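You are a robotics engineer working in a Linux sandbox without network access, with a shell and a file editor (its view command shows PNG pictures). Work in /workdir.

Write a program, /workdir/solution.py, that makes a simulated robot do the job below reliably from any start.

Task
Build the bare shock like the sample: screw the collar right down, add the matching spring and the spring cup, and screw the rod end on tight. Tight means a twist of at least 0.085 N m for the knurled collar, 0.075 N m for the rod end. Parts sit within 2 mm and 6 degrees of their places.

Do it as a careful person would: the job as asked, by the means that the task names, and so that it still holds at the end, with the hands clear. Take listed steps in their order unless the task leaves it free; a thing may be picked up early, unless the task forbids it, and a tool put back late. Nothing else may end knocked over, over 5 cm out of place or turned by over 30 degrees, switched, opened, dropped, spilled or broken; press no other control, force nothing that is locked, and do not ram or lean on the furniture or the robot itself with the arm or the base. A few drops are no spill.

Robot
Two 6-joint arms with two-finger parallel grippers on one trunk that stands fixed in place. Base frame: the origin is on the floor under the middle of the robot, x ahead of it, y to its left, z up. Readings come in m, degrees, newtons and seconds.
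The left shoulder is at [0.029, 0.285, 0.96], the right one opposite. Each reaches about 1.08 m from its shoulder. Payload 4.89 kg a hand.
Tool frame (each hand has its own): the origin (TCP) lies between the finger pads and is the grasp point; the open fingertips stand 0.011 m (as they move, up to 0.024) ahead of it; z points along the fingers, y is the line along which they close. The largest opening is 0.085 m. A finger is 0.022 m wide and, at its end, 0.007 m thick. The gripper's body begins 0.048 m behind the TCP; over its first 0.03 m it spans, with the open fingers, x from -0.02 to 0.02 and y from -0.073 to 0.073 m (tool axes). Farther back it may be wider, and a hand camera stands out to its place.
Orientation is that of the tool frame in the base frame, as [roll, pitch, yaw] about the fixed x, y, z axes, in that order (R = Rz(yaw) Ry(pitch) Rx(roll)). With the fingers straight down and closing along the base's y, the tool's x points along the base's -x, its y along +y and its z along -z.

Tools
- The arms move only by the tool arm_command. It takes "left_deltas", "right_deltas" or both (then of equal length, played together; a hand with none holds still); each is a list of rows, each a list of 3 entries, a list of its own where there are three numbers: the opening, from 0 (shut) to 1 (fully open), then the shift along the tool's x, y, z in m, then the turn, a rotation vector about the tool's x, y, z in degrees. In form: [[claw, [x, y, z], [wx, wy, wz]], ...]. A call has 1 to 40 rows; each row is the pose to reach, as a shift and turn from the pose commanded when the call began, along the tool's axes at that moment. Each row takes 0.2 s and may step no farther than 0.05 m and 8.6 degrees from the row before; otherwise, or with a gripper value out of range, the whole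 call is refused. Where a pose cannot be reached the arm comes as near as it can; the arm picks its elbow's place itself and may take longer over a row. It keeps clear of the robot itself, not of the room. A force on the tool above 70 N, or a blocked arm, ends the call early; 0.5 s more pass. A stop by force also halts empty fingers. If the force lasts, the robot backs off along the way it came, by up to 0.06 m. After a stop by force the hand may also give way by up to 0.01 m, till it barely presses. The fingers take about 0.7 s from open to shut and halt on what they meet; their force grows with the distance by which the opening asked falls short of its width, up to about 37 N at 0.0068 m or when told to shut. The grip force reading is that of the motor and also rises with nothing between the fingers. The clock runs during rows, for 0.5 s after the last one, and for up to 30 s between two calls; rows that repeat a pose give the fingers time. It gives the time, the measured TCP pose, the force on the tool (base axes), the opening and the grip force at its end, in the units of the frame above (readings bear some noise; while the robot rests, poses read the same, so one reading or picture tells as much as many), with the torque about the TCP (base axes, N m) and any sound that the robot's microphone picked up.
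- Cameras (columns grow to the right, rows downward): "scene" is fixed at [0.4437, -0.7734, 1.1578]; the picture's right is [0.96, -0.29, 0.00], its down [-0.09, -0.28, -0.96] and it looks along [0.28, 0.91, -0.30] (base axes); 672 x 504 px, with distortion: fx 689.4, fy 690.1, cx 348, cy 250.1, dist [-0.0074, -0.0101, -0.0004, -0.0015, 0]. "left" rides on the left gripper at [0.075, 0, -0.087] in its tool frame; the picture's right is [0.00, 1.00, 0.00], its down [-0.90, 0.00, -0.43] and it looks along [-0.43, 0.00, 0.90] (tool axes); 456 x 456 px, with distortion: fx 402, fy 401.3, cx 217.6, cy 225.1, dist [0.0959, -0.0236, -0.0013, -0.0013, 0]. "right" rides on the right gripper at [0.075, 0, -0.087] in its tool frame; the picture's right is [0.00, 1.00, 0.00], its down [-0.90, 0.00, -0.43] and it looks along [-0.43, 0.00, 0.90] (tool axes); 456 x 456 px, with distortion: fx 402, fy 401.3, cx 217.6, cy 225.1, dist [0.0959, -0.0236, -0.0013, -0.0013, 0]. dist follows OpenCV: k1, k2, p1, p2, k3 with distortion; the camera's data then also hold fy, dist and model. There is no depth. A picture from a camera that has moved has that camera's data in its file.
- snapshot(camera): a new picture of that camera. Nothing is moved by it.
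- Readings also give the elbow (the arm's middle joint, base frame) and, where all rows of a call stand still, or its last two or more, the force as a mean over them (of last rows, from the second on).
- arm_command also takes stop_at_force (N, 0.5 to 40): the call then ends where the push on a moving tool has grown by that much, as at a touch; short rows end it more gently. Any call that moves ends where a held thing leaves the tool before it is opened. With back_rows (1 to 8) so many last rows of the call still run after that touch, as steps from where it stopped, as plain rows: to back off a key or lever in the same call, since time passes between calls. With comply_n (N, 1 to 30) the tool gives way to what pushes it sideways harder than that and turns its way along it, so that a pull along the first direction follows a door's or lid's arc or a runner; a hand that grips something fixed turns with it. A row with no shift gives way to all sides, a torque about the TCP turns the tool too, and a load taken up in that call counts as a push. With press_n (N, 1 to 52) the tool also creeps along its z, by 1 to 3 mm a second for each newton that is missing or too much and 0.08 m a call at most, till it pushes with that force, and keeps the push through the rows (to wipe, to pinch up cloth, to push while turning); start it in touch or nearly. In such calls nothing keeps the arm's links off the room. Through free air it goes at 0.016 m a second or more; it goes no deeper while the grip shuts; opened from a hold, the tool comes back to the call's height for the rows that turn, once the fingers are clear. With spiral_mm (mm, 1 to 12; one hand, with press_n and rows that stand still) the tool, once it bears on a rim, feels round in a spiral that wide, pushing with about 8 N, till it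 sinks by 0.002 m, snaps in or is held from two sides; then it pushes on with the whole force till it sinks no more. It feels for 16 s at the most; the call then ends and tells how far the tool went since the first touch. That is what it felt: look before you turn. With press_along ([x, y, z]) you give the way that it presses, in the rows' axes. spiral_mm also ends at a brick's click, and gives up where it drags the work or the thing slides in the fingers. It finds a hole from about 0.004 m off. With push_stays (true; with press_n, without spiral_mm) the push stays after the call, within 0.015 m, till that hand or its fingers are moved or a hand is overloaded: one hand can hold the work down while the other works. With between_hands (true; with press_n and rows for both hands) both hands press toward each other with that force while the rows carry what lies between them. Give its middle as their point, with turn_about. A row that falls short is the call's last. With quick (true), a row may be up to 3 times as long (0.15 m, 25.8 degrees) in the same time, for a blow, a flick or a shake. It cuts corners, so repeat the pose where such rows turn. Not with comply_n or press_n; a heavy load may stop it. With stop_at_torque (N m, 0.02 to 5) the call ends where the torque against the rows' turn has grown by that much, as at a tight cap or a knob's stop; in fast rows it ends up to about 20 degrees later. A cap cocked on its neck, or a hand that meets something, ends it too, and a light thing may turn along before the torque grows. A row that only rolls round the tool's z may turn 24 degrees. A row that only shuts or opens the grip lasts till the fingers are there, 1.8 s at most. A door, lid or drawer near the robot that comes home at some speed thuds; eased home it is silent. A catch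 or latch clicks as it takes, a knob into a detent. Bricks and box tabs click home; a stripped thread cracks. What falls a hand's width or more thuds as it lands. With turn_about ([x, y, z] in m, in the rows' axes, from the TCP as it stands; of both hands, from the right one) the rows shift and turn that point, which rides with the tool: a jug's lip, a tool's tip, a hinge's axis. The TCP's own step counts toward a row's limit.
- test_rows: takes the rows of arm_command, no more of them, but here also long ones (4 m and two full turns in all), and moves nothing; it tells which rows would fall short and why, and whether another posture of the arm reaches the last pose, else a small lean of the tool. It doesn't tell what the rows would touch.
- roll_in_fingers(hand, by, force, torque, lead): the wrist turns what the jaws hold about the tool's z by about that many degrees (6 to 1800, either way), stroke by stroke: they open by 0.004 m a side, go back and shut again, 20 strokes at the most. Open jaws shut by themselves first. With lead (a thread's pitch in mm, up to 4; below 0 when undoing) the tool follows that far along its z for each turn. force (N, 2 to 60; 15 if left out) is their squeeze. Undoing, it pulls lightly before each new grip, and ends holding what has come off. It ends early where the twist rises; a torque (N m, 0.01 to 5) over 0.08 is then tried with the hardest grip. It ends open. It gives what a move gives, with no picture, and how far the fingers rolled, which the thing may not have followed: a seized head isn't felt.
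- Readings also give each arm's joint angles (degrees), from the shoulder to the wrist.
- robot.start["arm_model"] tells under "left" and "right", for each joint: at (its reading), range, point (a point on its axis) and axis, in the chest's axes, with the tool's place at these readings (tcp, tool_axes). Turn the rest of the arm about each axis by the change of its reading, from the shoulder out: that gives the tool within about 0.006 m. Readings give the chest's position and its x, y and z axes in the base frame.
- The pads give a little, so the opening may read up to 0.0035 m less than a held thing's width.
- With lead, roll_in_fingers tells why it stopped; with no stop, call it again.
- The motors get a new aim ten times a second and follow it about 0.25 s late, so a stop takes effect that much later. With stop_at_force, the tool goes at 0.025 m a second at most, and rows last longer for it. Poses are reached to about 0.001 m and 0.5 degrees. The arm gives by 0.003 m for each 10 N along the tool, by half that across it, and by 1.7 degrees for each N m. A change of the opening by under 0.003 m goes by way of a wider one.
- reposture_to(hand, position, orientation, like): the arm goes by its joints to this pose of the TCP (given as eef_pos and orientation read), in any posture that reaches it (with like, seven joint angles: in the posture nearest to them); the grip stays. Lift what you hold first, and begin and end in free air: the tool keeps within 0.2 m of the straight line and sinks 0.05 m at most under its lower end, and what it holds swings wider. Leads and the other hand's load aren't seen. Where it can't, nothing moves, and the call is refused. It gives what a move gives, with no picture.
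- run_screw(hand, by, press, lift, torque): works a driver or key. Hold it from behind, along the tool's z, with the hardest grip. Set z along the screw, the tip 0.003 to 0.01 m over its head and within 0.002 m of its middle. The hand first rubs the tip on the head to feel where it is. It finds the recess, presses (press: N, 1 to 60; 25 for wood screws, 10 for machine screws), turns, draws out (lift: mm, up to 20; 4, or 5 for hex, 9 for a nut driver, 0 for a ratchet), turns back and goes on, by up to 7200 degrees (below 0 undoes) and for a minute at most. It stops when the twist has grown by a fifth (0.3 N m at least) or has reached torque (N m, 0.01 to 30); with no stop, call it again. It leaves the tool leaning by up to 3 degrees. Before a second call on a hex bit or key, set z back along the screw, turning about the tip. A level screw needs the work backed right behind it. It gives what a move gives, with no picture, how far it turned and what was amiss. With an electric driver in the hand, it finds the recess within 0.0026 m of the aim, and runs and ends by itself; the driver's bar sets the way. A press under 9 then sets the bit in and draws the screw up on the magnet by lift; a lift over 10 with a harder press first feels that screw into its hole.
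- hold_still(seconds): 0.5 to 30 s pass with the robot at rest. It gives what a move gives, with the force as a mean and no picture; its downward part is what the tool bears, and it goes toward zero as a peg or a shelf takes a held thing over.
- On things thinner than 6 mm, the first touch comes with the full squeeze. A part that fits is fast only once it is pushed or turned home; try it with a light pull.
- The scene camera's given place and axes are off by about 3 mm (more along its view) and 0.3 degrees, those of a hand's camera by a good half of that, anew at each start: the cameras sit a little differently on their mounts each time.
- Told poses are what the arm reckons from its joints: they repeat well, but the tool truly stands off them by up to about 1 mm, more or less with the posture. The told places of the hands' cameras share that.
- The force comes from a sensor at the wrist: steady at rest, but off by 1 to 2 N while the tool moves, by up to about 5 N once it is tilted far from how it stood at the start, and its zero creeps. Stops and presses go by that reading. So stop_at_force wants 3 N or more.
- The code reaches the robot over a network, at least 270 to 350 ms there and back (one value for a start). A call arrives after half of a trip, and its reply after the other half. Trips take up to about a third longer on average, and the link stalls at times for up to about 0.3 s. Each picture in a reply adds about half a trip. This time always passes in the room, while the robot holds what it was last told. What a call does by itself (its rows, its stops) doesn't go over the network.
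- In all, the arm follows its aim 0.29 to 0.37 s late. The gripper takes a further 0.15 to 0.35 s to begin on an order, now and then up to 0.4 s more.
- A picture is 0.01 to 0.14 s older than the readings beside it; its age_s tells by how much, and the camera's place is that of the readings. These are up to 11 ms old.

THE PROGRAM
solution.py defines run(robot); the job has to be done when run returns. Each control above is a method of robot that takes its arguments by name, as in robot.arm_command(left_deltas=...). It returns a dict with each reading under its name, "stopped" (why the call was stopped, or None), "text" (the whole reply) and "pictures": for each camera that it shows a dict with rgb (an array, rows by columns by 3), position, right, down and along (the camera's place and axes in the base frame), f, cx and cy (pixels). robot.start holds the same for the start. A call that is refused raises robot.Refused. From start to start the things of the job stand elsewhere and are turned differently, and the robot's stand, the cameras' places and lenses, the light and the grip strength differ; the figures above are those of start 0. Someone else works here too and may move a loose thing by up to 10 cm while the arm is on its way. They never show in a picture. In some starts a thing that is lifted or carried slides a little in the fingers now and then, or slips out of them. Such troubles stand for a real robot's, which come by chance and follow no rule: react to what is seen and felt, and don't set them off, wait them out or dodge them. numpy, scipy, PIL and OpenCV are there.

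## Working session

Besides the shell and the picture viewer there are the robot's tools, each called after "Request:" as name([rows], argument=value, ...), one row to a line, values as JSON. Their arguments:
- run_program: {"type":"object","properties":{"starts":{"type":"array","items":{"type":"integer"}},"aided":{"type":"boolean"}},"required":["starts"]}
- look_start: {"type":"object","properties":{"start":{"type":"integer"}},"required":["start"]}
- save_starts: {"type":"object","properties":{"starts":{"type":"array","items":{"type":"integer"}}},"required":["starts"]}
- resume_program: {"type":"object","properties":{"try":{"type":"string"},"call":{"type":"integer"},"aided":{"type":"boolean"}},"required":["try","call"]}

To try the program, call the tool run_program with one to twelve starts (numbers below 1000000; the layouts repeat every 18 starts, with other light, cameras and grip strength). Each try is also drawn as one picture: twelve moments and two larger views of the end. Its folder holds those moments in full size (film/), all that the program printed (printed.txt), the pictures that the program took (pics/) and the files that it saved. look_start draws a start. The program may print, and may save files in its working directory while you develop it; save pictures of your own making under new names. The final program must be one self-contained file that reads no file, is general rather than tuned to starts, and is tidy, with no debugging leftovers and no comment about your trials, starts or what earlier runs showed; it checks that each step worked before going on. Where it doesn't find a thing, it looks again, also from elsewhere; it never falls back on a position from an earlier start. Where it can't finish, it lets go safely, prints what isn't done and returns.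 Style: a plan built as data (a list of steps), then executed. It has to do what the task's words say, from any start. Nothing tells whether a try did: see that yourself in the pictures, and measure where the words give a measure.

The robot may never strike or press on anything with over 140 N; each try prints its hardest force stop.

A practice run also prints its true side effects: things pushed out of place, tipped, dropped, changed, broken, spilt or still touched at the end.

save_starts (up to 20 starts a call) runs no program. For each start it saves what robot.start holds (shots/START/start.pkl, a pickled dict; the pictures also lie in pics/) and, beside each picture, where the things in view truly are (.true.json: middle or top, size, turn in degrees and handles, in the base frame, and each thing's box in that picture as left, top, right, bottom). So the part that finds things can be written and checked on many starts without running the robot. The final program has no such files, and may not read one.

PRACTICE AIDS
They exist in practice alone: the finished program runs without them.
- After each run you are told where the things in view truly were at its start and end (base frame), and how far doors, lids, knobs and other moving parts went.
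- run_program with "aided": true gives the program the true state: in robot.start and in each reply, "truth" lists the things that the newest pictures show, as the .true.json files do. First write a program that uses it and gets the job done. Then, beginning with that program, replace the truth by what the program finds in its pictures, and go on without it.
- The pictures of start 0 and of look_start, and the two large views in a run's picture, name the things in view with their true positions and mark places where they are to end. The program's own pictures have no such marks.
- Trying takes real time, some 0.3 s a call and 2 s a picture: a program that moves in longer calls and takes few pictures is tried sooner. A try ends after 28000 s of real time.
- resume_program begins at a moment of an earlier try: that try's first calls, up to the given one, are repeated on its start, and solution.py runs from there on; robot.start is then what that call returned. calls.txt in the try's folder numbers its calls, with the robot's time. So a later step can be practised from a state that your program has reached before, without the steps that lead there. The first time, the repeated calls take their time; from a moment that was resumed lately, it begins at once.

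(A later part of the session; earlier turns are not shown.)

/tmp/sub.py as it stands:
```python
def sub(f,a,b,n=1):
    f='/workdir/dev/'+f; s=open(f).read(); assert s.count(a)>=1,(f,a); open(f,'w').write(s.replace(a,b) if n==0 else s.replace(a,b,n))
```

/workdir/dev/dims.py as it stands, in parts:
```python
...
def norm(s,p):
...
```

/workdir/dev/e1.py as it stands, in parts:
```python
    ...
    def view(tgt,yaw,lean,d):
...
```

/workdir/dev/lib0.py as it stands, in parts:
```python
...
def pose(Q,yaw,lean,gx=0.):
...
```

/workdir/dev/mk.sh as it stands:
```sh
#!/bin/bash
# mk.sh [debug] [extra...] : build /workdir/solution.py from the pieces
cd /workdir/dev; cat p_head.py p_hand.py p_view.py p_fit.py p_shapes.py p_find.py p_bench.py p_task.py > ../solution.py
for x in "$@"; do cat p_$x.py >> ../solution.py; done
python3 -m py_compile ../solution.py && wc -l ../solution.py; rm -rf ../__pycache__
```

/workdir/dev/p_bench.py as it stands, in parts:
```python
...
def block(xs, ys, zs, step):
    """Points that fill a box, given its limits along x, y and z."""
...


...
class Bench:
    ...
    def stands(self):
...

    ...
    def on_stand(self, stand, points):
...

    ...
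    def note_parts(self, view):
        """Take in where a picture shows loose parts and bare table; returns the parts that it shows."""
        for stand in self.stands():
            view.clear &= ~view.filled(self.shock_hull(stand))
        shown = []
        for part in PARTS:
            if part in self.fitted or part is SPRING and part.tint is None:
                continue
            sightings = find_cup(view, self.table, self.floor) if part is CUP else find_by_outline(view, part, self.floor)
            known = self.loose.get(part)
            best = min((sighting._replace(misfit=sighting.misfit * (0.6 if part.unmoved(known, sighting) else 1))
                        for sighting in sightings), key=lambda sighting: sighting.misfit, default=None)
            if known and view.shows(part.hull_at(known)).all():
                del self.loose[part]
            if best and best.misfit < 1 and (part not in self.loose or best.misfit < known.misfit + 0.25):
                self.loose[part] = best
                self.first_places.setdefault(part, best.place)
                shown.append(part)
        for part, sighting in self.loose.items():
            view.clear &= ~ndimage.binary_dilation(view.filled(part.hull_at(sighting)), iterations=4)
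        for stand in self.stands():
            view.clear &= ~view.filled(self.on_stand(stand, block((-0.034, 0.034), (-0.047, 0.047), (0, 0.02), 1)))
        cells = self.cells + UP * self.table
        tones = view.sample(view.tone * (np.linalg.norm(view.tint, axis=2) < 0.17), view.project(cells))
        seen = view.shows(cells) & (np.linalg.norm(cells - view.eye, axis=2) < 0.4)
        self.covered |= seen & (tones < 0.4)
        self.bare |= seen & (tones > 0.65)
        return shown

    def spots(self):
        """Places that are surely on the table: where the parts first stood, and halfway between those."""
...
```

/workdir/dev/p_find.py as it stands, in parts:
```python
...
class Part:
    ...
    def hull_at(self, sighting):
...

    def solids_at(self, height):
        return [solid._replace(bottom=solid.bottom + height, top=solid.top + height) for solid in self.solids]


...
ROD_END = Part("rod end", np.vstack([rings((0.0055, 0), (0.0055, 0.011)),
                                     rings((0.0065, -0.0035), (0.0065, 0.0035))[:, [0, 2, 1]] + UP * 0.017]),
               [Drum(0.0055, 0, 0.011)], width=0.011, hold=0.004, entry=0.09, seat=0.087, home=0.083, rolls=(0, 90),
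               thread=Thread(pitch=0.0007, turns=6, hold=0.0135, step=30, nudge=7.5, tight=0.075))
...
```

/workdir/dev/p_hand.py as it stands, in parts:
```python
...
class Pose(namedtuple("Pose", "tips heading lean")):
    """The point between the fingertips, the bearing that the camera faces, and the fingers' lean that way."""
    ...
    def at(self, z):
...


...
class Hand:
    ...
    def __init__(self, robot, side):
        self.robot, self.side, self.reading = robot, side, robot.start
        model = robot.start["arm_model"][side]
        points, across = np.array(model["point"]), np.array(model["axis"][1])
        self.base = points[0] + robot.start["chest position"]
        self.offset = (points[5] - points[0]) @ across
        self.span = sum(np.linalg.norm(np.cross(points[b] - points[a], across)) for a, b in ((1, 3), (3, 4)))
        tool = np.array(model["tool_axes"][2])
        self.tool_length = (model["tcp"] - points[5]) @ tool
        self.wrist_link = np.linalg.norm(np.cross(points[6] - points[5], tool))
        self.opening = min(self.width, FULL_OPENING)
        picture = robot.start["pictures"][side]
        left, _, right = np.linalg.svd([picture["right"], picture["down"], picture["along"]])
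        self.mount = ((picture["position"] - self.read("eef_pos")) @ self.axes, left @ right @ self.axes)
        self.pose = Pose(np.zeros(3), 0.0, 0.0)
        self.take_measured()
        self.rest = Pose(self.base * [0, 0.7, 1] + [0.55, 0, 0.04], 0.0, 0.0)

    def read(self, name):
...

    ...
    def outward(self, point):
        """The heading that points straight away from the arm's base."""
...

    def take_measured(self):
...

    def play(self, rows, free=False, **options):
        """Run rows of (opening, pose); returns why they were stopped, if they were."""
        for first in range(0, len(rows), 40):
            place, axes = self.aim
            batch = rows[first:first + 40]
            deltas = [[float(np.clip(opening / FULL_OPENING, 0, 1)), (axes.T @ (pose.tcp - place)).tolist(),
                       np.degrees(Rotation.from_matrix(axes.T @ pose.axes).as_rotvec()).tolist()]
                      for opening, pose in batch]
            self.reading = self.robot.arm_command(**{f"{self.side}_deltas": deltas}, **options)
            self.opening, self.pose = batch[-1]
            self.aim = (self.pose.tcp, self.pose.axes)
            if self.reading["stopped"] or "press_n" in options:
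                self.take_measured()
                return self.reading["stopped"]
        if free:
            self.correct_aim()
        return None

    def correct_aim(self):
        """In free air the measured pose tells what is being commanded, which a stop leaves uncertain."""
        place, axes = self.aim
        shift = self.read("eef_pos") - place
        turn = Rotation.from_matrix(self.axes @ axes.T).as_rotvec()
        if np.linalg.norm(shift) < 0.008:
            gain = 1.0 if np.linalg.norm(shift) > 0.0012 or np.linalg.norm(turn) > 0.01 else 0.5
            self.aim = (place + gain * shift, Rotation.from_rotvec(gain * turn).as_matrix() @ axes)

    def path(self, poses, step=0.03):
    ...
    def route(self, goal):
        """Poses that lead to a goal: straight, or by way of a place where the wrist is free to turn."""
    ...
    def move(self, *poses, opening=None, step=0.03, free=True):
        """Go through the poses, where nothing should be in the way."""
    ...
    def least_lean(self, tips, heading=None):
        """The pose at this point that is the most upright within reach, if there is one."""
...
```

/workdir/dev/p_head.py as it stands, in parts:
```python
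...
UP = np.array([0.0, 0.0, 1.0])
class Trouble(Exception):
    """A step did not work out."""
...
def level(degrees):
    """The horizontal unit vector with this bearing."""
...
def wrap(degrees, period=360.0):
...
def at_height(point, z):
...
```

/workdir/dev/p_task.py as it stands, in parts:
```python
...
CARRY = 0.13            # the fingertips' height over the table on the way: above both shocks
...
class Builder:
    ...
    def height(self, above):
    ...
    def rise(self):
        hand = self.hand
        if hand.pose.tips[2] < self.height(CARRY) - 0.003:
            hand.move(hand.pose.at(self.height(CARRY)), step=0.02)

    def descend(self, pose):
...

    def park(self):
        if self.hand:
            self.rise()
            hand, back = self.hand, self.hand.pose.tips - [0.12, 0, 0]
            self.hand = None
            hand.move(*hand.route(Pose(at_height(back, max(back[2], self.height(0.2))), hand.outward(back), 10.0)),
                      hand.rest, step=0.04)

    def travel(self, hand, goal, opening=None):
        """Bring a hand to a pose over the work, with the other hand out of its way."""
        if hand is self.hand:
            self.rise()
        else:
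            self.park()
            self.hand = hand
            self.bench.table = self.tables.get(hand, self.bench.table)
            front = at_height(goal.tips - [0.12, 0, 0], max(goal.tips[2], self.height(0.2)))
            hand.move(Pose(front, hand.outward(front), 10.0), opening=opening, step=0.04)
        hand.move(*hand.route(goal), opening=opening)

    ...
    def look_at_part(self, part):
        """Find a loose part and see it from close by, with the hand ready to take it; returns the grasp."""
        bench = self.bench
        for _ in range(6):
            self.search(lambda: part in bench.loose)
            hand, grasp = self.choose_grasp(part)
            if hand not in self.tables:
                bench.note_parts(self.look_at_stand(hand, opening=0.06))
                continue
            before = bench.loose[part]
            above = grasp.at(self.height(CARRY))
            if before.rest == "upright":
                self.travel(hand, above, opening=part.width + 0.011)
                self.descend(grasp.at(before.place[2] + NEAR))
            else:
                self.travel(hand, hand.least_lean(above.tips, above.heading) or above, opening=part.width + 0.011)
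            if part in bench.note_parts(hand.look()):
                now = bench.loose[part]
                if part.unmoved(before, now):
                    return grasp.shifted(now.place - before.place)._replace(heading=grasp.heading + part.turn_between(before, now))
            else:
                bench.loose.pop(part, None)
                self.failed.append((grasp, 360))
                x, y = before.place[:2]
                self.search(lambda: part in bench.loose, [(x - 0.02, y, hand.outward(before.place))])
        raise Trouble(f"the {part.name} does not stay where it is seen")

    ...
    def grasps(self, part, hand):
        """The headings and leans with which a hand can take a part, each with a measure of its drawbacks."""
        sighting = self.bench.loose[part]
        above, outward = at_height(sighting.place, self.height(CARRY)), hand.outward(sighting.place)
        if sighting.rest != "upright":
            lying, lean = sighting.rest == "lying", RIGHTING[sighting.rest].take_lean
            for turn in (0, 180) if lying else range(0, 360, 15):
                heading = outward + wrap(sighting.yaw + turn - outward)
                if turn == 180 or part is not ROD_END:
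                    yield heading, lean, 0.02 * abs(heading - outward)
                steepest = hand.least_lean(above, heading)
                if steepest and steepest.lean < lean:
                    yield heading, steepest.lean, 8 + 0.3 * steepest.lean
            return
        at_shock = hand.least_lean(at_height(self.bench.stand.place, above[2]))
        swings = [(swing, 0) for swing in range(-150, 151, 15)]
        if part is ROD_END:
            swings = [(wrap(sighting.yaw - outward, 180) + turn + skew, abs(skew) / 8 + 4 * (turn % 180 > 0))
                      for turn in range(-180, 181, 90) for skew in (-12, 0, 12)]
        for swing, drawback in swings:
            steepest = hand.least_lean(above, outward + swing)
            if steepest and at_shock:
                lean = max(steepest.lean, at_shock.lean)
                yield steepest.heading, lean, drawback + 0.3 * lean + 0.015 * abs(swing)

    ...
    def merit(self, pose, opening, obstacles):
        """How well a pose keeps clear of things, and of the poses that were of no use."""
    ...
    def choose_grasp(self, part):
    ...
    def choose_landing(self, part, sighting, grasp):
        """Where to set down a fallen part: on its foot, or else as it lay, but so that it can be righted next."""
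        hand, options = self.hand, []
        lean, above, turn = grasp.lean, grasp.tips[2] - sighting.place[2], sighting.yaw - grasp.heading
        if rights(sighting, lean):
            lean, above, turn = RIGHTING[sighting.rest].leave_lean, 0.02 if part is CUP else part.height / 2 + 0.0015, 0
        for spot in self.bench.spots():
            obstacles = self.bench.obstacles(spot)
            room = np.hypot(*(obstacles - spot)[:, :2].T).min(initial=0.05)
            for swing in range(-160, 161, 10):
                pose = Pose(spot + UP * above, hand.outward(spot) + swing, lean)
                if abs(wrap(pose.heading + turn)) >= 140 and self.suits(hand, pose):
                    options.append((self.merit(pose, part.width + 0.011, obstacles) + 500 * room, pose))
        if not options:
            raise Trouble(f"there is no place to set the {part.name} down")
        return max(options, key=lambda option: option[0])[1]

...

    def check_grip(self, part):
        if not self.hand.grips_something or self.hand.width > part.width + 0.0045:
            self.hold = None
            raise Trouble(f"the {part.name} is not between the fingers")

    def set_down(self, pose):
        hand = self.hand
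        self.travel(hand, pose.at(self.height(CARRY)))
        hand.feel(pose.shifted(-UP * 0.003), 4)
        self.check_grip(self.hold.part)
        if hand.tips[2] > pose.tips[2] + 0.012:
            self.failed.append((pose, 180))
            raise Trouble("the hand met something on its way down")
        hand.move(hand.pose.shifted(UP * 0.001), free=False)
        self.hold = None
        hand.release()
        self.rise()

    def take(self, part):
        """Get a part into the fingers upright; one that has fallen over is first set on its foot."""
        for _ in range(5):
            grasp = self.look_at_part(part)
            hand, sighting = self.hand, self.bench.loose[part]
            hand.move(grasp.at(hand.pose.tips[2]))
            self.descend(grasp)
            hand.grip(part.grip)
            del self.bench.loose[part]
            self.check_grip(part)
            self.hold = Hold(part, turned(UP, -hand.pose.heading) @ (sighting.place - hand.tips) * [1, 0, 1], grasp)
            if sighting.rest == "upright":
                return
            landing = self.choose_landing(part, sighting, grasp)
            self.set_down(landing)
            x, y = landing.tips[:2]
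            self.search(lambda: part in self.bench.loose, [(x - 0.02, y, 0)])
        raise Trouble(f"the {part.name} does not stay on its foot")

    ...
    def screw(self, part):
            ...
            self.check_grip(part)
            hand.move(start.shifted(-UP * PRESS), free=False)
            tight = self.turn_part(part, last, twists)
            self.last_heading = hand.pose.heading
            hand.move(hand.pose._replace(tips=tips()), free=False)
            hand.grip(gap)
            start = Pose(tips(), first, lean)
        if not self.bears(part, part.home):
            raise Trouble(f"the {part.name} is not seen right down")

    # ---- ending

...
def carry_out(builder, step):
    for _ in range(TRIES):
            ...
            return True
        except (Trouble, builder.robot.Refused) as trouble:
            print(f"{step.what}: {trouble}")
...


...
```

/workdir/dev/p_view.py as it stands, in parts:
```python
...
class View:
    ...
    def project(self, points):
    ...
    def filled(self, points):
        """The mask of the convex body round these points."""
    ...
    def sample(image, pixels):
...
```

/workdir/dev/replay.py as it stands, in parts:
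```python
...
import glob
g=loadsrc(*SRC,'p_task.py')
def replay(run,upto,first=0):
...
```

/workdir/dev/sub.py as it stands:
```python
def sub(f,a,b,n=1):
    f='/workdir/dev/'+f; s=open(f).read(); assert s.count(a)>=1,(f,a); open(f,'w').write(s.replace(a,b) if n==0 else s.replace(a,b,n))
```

```bash
cd /workdir/dev; python3 - <<'E'
from sub import sub
sub('p_hand.py','Pose(self.base * [0, 0.7, 1] + [0.55, 0, 0.04], 0.0, 0.0)','Pose(self.base * [0, 1.25, 1] + [0.45, 0, 0.04], 0.0, 0.0)')
sub('p_hand.py','''            if self.reading["stopped"] or "press_n" in options:
                self.take_measured()
                return self.reading["stopped"]
        if free:
            self.correct_aim()
        return None

    def correct_aim(self):
        """In free air the measured pose tells what is being commanded, which a stop leaves uncertain."""
        place, axes = self.aim
        shift = self.read("eef_pos") - place
        turn = Rotation.from_matrix(self.axes @ axes.T).as_rotvec()
        if np.linalg.norm(shift) < 0.008:
            gain = 1.0 if np.linalg.norm(shift) > 0.0012 or np.linalg.norm(turn) > 0.01 else 0.5
            self.aim = (place + gain * shift, Rotation.from_rotvec(gain * turn).as_matrix() @ axes)
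''','''            if self.reading["stopped"] or "press_n" in options:
                self.take_measured()
                return self.reading["stopped"]
        place, axes = self.aim
        shift, turn = self.read("eef_pos") - place, Rotation.from_matrix(self.axes @ axes.T).as_rotvec()
        if np.linalg.norm(shift) > 0.008 or np.degrees(np.linalg.norm(turn)) > 4:
            self.take_measured()
            return "it fell short"
        if free:    # in free air the measured pose tells what is being commanded, which a stop leaves uncertain
            gain = 1.0 if np.linalg.norm(shift) > 0.0012 or np.linalg.norm(turn) > 0.01 else 0.5
            self.aim = (place + gain * shift, Rotation.from_rotvec(gain * turn).as_matrix() @ axes)
        return None
''')
sub('p_task.py','''            hand, back = self.hand, self.hand.pose.tips - [0.12, 0, 0]
            self.hand = None
            hand.move(*hand.route(Pose(at_height(back, max(back[2], self.height(0.2))), hand.outward(back), 10.0)),
                      hand.rest, step=0.04)
''','''            hand = self.hand
            hand.move(*hand.route(self.before_work(hand, hand.pose.tips)), hand.rest, step=0.04)
            self.hand = None
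''')
sub('p_task.py','''            front = at_height(goal.tips - [0.12, 0, 0], max(goal.tips[2], self.height(0.2)))
            hand.move(Pose(front, hand.outward(front), 10.0), opening=opening, step=0.04)
''','''            hand.move(self.before_work(hand, goal.tips), opening=opening, step=0.04)
''')
sub('p_task.py','''    def park(self):''','''    def before_work(self, hand, point):
        """A pose well above the table by way of which a hand comes to a point, or leaves it."""
        tips = np.array([max(point[0] - 0.12, hand.rest.tips[0]), point[1], max(point[2], self.height(0.2))])
        return Pose(tips, hand.outward(tips), 10.0)

    def park(self):''')
# ghosts
sub('p_bench.py','''        for part, sighting in self.loose.items():
            view.clear &= ~ndimage.binary_dilation(view.filled(part.hull_at(sighting)), iterations=4)
        for stand in self.stands():
            view.clear &= ~view.filled(self.on_stand(stand, block((-0.034, 0.034), (-0.047, 0.047), (0, 0.02), 1)))
        cells = self.cells + UP * self.table
        tones''','''        cells = self.cells + UP * self.table
        for part, sighting in self.loose.items():
            behind = ndimage.binary_dilation(view.filled(part.hull_at(sighting)), iterations=6)
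            self.covered &= view.sample(behind, view.project(cells)) == 0
            view.clear &= ~behind
        for stand in self.stands():
            view.clear &= ~view.filled(self.on_stand(stand, block((-0.034, 0.034), (-0.047, 0.047), (0, 0.02), 1)))
        tones''')
sub('p_bench.py','''        for part, sighting in self.loose.items():
            covered &= np.linalg.norm((self.cells - sighting.place)[..., :2], axis=2) > 0.004 + part.width / 2
''','')
E
grep -n "part.width" p_task.py
```

```text
164:                self.travel(hand, above, opening=part.width + 0.011)
167:                self.travel(hand, hand.least_lean(above.tips, above.heading) or above, opening=part.width + 0.011)
227:                    merit = self.merit(pose, part.width + 0.011, obstacles) - drawback + 1.5 * (hand is self.hand)
245:                    options.append((self.merit(pose, part.width + 0.011, obstacles) + 500 * room, pose))
254:        if not self.hand.grips_something or self.hand.width > part.width + 0.0045:
372:        bench, thread, gap = self.bench, part.thread, part.width + 0.01
```

```bash
cd /workdir/dev; python3 - <<'E'
from sub import sub
sub('p_find.py','''    def solids_at(self, height):''','''    def opening(self, sighting, heading):
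        """How far fingers with this heading open to go round it."""
        return np.ptp(self.hull_at(sighting) @ level(heading + 90)) + 0.011

    def solids_at(self, height):''')
sub('p_task.py','''            above = grasp.at(self.height(CARRY))
            if before.rest == "upright":
                self.travel(hand, above, opening=part.width + 0.011)''','''            above, opening = grasp.at(self.height(CARRY)), part.opening(before, grasp.heading)
            if before.rest == "upright":
                self.travel(hand, above, opening=opening)''')
sub('p_task.py','or above, opening=part.width + 0.011)','or above, opening=opening)')
sub('p_task.py','merit = self.merit(pose, part.width + 0.011, obstacles) - drawback + 1.5 * (hand is self.hand)',
 'merit = self.merit(pose, part.opening(sighting, heading), obstacles) - drawback + 1.5 * (hand is self.hand)')
sub('p_task.py','self.merit(pose, part.width + 0.011, obstacles) + 500 * room','self.merit(pose, hand.width + 0.011, obstacles) + 500 * room')
sub('p_task.py','''            for turn in (0, 180) if lying else range(0, 360, 15):
                heading = outward + wrap(sighting.yaw + turn - outward)
                if turn == 180 or part is not ROD_END:
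                    yield heading, lean, 0.02 * abs(heading - outward)
                steepest = hand.least_lean(above, heading)
                if steepest and steepest.lean < lean:
                    yield heading, steepest.lean, 8 + 0.3 * steepest.lean
''','''            for turn in range(0, 360, 90 if lying else 15):
                heading, endwise = outward + wrap(sighting.yaw + turn - outward), lying and turn % 180 > 0
                if not endwise and (turn == 180 or part is not ROD_END):
                    yield heading, lean, 0.02 * abs(heading - outward)
                steepest = hand.least_lean(above, heading)
                if steepest and steepest.lean < lean:
                    yield heading, steepest.lean, 8 + 3 * endwise + 0.3 * steepest.lean
''')
sub('p_task.py','''        hand, options = self.hand, []
        lean, above, turn''','''        hand, spots, options = self.hand, self.bench.spots(), []
        lean, above, turn''')
sub('p_task.py','''part.height / 2 + 0.0015, 0
        for spot in self.bench.spots():''','''part.height / 2 + 0.0015, 0
            # The forearm then comes as low as the table, so it has to stay in front of it.
            spots = [spot for spot in spots if spot[0] < np.min(spots, axis=0)[0] + 0.05]
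        for spot in spots:''')
sub('p_task.py','''    def check_grip(self, part):
        if not self.hand.grips_something or self.hand.width > part.width + 0.0045:''','''    def check_grip(self, part, upright=True):
        if not self.hand.grips_something or upright and self.hand.width > part.width + 0.0045:''')
sub('p_task.py','self.check_grip(self.hold.part)','self.check_grip(self.hold.part, upright=False)')
sub('p_task.py','''            del self.bench.loose[part]
            self.check_grip(part)''','''            del self.bench.loose[part]
            self.check_grip(part, sighting.rest == "upright")''')
E
./mk.sh; python3 - <<'E'
import sys; sys.path.insert(0,'/workdir/dev')
from replay import *
B=replay('016_58',400)
b=B.bench
for p in list(b.loose):
    h,gp=B.choose_grasp(p); print(p.name,b.loose[p].rest,h.side,np.round(gp.tips,3),gp.heading,gp.lean,p.opening(b.loose[p],gp.heading))
E
```

```text
1240 ../solution.py
spring cup upright left [ 0.844 -0.052  0.745] -31.021776023510824 4 0.03399634276825585
collar upright left [0.815 0.007 0.743] 1.2905731199647263 0 0.035992526930055876
spring upright left [0.771 0.046 0.755] -102.74938152922475 0 0.030954804750914156
rod end lying left [0.784 0.084 0.742] -142.010289996852 0 0.02400000000000001
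```

Request:
run_program(starts=[73,77,89])

```text
start 73: the program ran to its end; ended at 466 s after 222 calls; force stops 0; side effects: none; picture: runs/017_start73/film.png
truly, at the start (base frame, m): blue coil spring middle [0.765, -0.052, 0.756], turned 178.0 degrees; spring cup middle [0.729, 0.045, 0.745], turned -133.0 degrees; knurled collar middle [0.795, -0.143, 0.744], turned -127.0 degrees; rod end middle [0.802, -0.012, 0.752], turned -166.0 degrees; yellow coil spring middle [0.787, 0.058, 0.756], turned -20.0 degrees; left tow shackle middle [0.822, -0.36, 0.827], turned to 0.0 degrees (shut 0.0, open 100.0); left front truck wheel middle [0.754, -0.456, 0.793], turned to 0.0 degrees (shut 0.0, open 360.0); left steering knuckle middle [0.78, -0.453, 0.795], turned to 0.0 degrees (shut -14.0, open 14.0); tie rod middle [0.838, -0.424, 0.806], slid to 0.0 (shut -0.008, open 0.008); right tow shackle middle [0.878, -0.36, 0.827], turned to 0.0 degrees (shut 0.0, open 100.0); sample shock middle [0.876, 0.105, 0.794], turned -90.0 degrees
truly, at the end (base frame, m): blue coil spring middle [0.878, -0.031, 0.8], turned 169.0 degrees; spring cup middle [0.878, -0.031, 0.818], turned 59.0 degrees; knurled collar middle [0.878, -0.031, 0.78], turned -128.0 degrees; rod end middle [0.878, -0.031, 0.835], turned 58.0 degrees; left front truck wheel middle [0.754, -0.456, 0.793], turned to 0.0 degrees (shut 0.0, open 360.0); left steering knuckle middle [0.78, -0.453, 0.795], turned to 0.0 degrees (shut -14.0, open 14.0); truck body shell middle [0.85, -0.633, 0.892], turned -90.0 degrees
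truly, parts that move: left tow shackle turns from 0 (shut) to 100 (open) degrees: 0 at the start, 0 to 0 on the way, 0 at the end; left front truck wheel turns from 0 (shut) to 360 (open) degrees: 0 at the start, 0 to 0 on the way, 0 at the end; left steering knuckle turns from -14 (shut) to 14 (open) degrees: 0 at the start, 0 to 0 on the way, 0 at the end; tie rod slides from -8 (shut) to 8 (open) mm: 0 at the start, 0 to 0 on the way, 0 at the end; right tow shackle turns from 0 (shut) to 100 (open) degrees: 0 at the start, 0 to 0 on the way, 0 at the end; steering wheel turns from -35 (shut) to 35 (open) degrees: -0 at the start, -0 to -0 on the way, -0 at the end; throttle lever slides from -22 (shut) to 22 (open) mm: -0 at the start, -0 to -0 on the way, -0 at the end; transmitter power switch turns from -12 (shut) to 12 (open) degrees: -12 at the start, -12 to -12 on the way, -12 at the end
The shock is built.

start 77: the program ran to its end; ended at 798 s after 355 calls; force stops 0; side effects: none; picture: runs/017_start77/film.png
truly, at the start (base frame, m): blue coil spring middle [0.741, -0.037, 0.756], turned 150.0 degrees; spring cup middle [0.796, 0.049, 0.745], turned 41.0 degrees; knurled collar middle [0.821, -0.099, 0.744], turned -103.0 degrees; rod end middle [0.89, -0.095, 0.752], turned 134.0 degrees; left tow shackle middle [0.822, -0.31, 0.827], turned to 0.0 degrees (shut 0.0, open 100.0); left front truck wheel middle [0.754, -0.406, 0.793], turned to 0.0 degrees (shut 0.0, open 360.0); left steering knuckle middle [0.78, -0.403, 0.795], turned to 0.0 degrees (shut -14.0, open 14.0); right tow shackle middle [0.878, -0.31, 0.827], turned to 0.0 degrees (shut 0.0, open 100.0); sandpaper sheet middle [0.833, -0.246, 0.741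], its own corners [[0.856, -0.194, 0.74], [0.777, -0.237, 0.74], [0.81, -0.298, 0.74], [0.889, -0.256, 0.74]], 100% lying open; tie rod middle [0.838, -0.374, 0.806], slid to 0.0 (shut -0.008, open 0.008); temperature dial middle [0.912, -0.252, 0.816], turned to 0.0 degrees (shut 0.0, open 240.0); yellow coil spring middle [0.787, 0.108, 0.756], turned -20.0 degrees; soldering station switch middle [0.894, -0.204, 0.762], turned to -12.0 degrees (shut -12.0, open 12.0)
truly, at the end (base frame, m): blue coil spring middle [0.876, 0.02, 0.8], turned 107.0 degrees; spring cup middle [0.876, 0.02, 0.817], turned 136.0 degrees; knurled collar middle [0.876, 0.02, 0.78], turned 103.0 degrees; rod end middle [0.876, 0.02, 0.834], turned -128.0 degrees; left front truck wheel middle [0.754, -0.406, 0.793], turned to 0.0 degrees (shut 0.0, open 360.0); left steering knuckle middle [0.78, -0.403, 0.795], turned to 0.0 degrees (shut -14.0, open 14.0); truck body shell middle [0.85, -0.583, 0.892], turned -90.0 degrees; left rear truck wheel middle [0.754, -0.731, 0.793], turned to 0.0 degrees (shut 0.0, open 360.0); small screw middle [0.797, -0.568, 0.742], turned -70.0 degrees
truly, parts that move: left tow shackle turns from 0 (shut) to 100 (open) degrees: 0 at the start, 0 to 0 on the way, 0 at the end; left front truck wheel turns from 0 (shut) to 360 (open) degrees: 0 at the start, 0 to 0 on the way, 0 at the end; left steering knuckle turns from -14 (shut) to 14 (open) degrees: 0 at the start, 0 to 0 on the way, 0 at the end; right tow shackle turns from 0 (shut) to 100 (open) degrees: 0 at the start, 0 to 0 on the way, 0 at the end; tie rod slides from -8 (shut) to 8 (open) mm: 0 at the start, 0 to 0 on the way, 0 at the end; temperature dial turns from 0 (shut) to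 240 (open) degrees: 0 at the start, 0 to 0 on the way, 0 at the end; soldering station switch turns from -12 (shut) to 12 (open) degrees: -12 at the start, -12 to -12 on the way, -12 at the end; left rear truck wheel turns from 0 (shut) to 360 (open) degrees: 0 at the start, 0 to 0 on the way, 0 at the end
put the collar on: the right hand was stopped: stopped in row 8 (right hand): the held thing left the tool; the commanded pose is now the measured one
put the collar on: the hand met something on its way down
put the spring cup on: the spring cup is not between the fingers
The shock is built.

start 89: the program ran to its end; ended at 837 s after 391 calls; force stops 0; side effects: none; picture: runs/017_start89/film.png
truly, at the start (base frame, m): blue coil spring middle [0.829, -0.041, 0.756], turned -167.0 degrees; spring cup middle [0.805, -0.103, 0.745], turned 62.0 degrees; knurled collar middle [0.868, -0.132, 0.744], turned -87.0 degrees; rod end middle [0.86, -0.078, 0.752], turned 78.0 degrees; left front truck wheel middle [0.804, -0.456, 0.793], turned to 0.0 degrees (shut 0.0, open 360.0); left tow shackle middle [0.872, -0.36, 0.827], turned to 0.0 degrees (shut 0.0, open 100.0); right tow shackle middle [0.928, -0.36, 0.827], turned to 0.0 degrees (shut 0.0, open 100.0); yellow coil spring middle [0.837, 0.058, 0.756], turned -20.0 degrees; model truck middle [0.9, -0.61, 0.834], turned -90.0 degrees; truck body shell middle [0.9, -0.633, 0.892], turned -90.0 degrees; sandpaper sheet middle [0.883, -0.296, 0.741], its own corners [[0.906, -0.244, 0.74], [0.827, -0.287, 0.74], [0.86, -0.348, 0.74], [0.939, -0.306, 0.74]], 100% lying open; temperature dial middle [0.962, -0.302, 0.816], turned to 0.0 degrees (shut 0.0, open 240.0)
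truly, at the end (base frame, m): blue coil spring middle [0.927, -0.03, 0.8], turned 66.0 degrees; spring cup middle [0.927, -0.03, 0.818], turned -94.0 degrees; knurled collar middle [0.926, -0.03, 0.78], turned -132.0 degrees; rod end middle [0.926, -0.03, 0.835], turned -133.0 degrees; left front truck wheel middle [0.804, -0.456, 0.793], turned to 0.0 degrees (shut 0.0, open 360.0)
truly, parts that move: left front truck wheel turns from 0 (shut) to 360 (open) degrees: 0 at the start, 0 to 0 on the way, 0 at the end; left tow shackle turns from 0 (shut) to 100 (open) degrees: 0 at the start, 0 to 0 on the way, 0 at the end; right tow shackle turns from 0 (shut) to 100 (open) degrees: 0 at the start, 0 to 0 on the way, 0 at the end; temperature dial turns from 0 (shut) to 240 (open) degrees: 0 at the start, 0 to 0 on the way, 0 at the end; throttle lever slides from -22 (shut) to 22 (open) mm: -0 at the start, -0 to -0 on the way, -0 at the end; transmitter power switch turns from -12 (shut) to 12 (open) degrees: -12 at the start, -12 to -12 on the way, -12 at the end; steering wheel turns from -35 (shut) to 35 (open) degrees: -0 at the start, -0 to -0 on the way, -0 at the end
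The shock is built.
```

View /workdir/runs/017_start77/film.png

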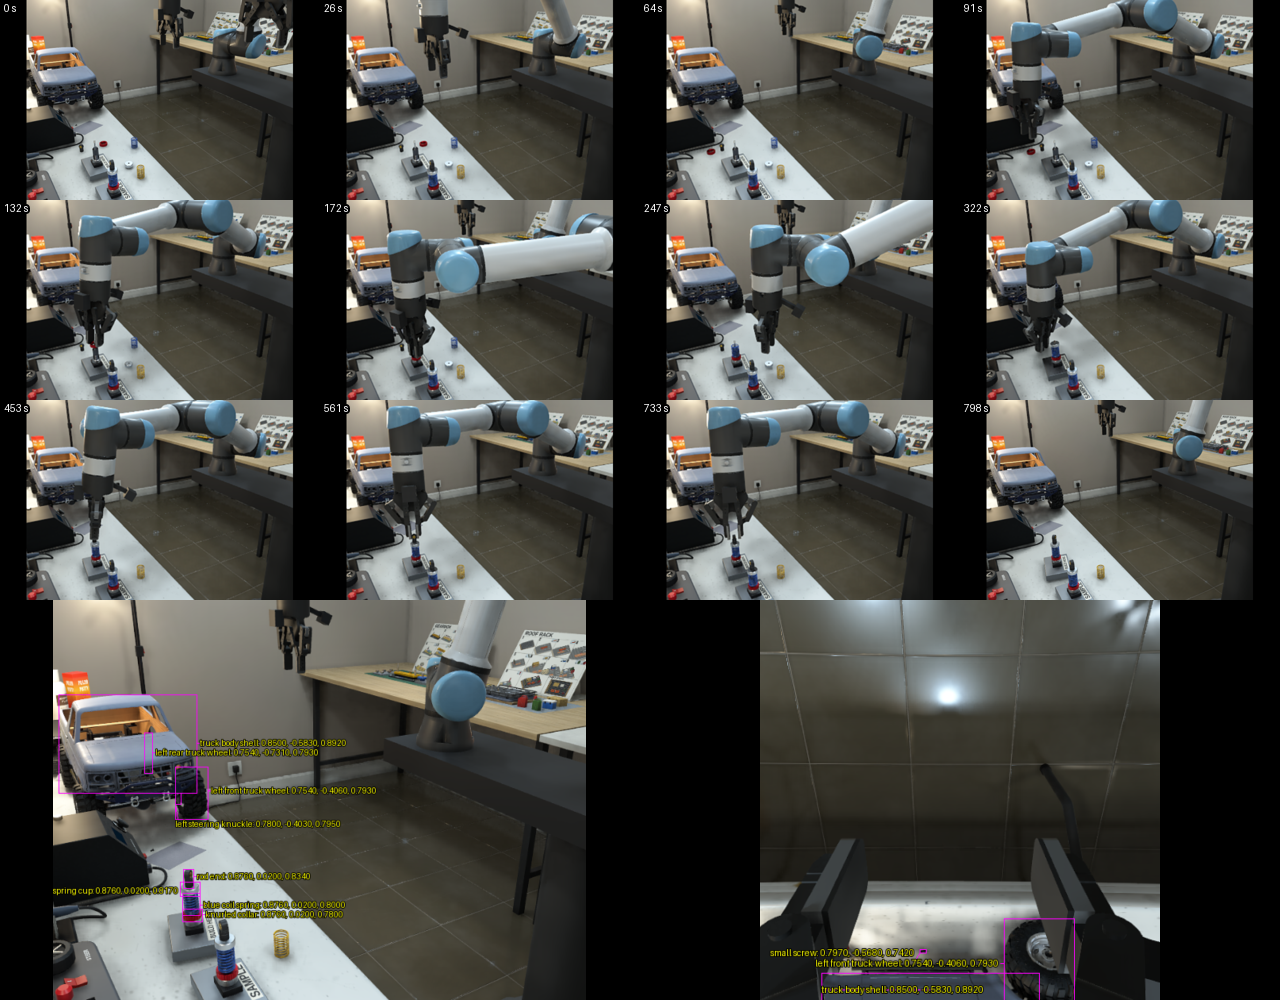

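```bash
cd /workdir/runs/017_start77; ls; ls pics | grep png | tr '\n' ' '; grep -n -i "stop\|snap" calls.txt | head -40
```

```text
calls.txt
film
film.png
pics
printed.txt
solution.py
000_left.png 000_right.png 000_scene.png 002_left.png 005_right.png 009_left.png 015_right.png 017_right.png 021_right.png 031_right.png 033_right.png 036_right.png 042_left.png 048_right.png 052_right.png 058_right.png 060_right.png 063_right.png 067_right.png 075_right.png 085_right.png 090_left.png 118_left.png 121_left.png 128_left.png 135_left.png 139_left.png 145_left.png 149_left.png 156_left.png 163_left.png 169_right.png 176_right.png 183_right.png 185_right.png 404_right.png 2:2 3.2 s snapshot
4:4 7.2 s snapshot
7:7 13.7 s snapshot
11:11 26.0 s snapshot
13:13 30.5 s snapshot
16:16 38.6 s snapshot
23:23 51.6 s snapshot
25:25 54.4 s snapshot
27:27 58.2 s snapshot
31:31 70.1 s snapshot
35:35 82.4 s snapshot
38:38 91.0 s snapshot
43:43 100.7 s snapshot
45:45 103.5 s snapshot
47:47 107.3 s snapshot
50:50 114.8 s snapshot
56:56 128.1 s snapshot
64:64 144.8 s snapshot
68:68 157.5 s snapshot
91:91 206.5 s snapshot
94:94 214.0 s snapshot
100:100 226.2 s snapshot
106:106 239.8 s snapshot
109:109 247.0 s snapshot
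115:115 259.3 s snapshot
118:118 271.1 s snapshot
124:124 285.5 s snapshot
131:131 299.4 s snapshot
136:136 316.3 s snapshot
142:142 329.7 s snapshot
148:148 340.2 s snapshot
150:150 342.8 s snapshot
354:354 792.1 s snapshot
```

```bash
cd /workdir/dev; python3 - <<'E'
from sub import sub
sub('p_task.py','''            raise Trouble(f"the {part.name} is not seen right down")
''','''            raise Trouble(f"the {part.name} is not seen right down")
        print(f"The {part.name} is down and tight: {np.mean(twists[-3:]):.3f} N m after {self.turns[part]:.1f} turns.")
''')
sub('p_task.py','except (Trouble, builder.robot.Refused) as trouble:','except (Trouble, ValueError, builder.robot.Refused) as trouble:')
E
./mk.sh debug
```

```text
1292 ../solution.py
```

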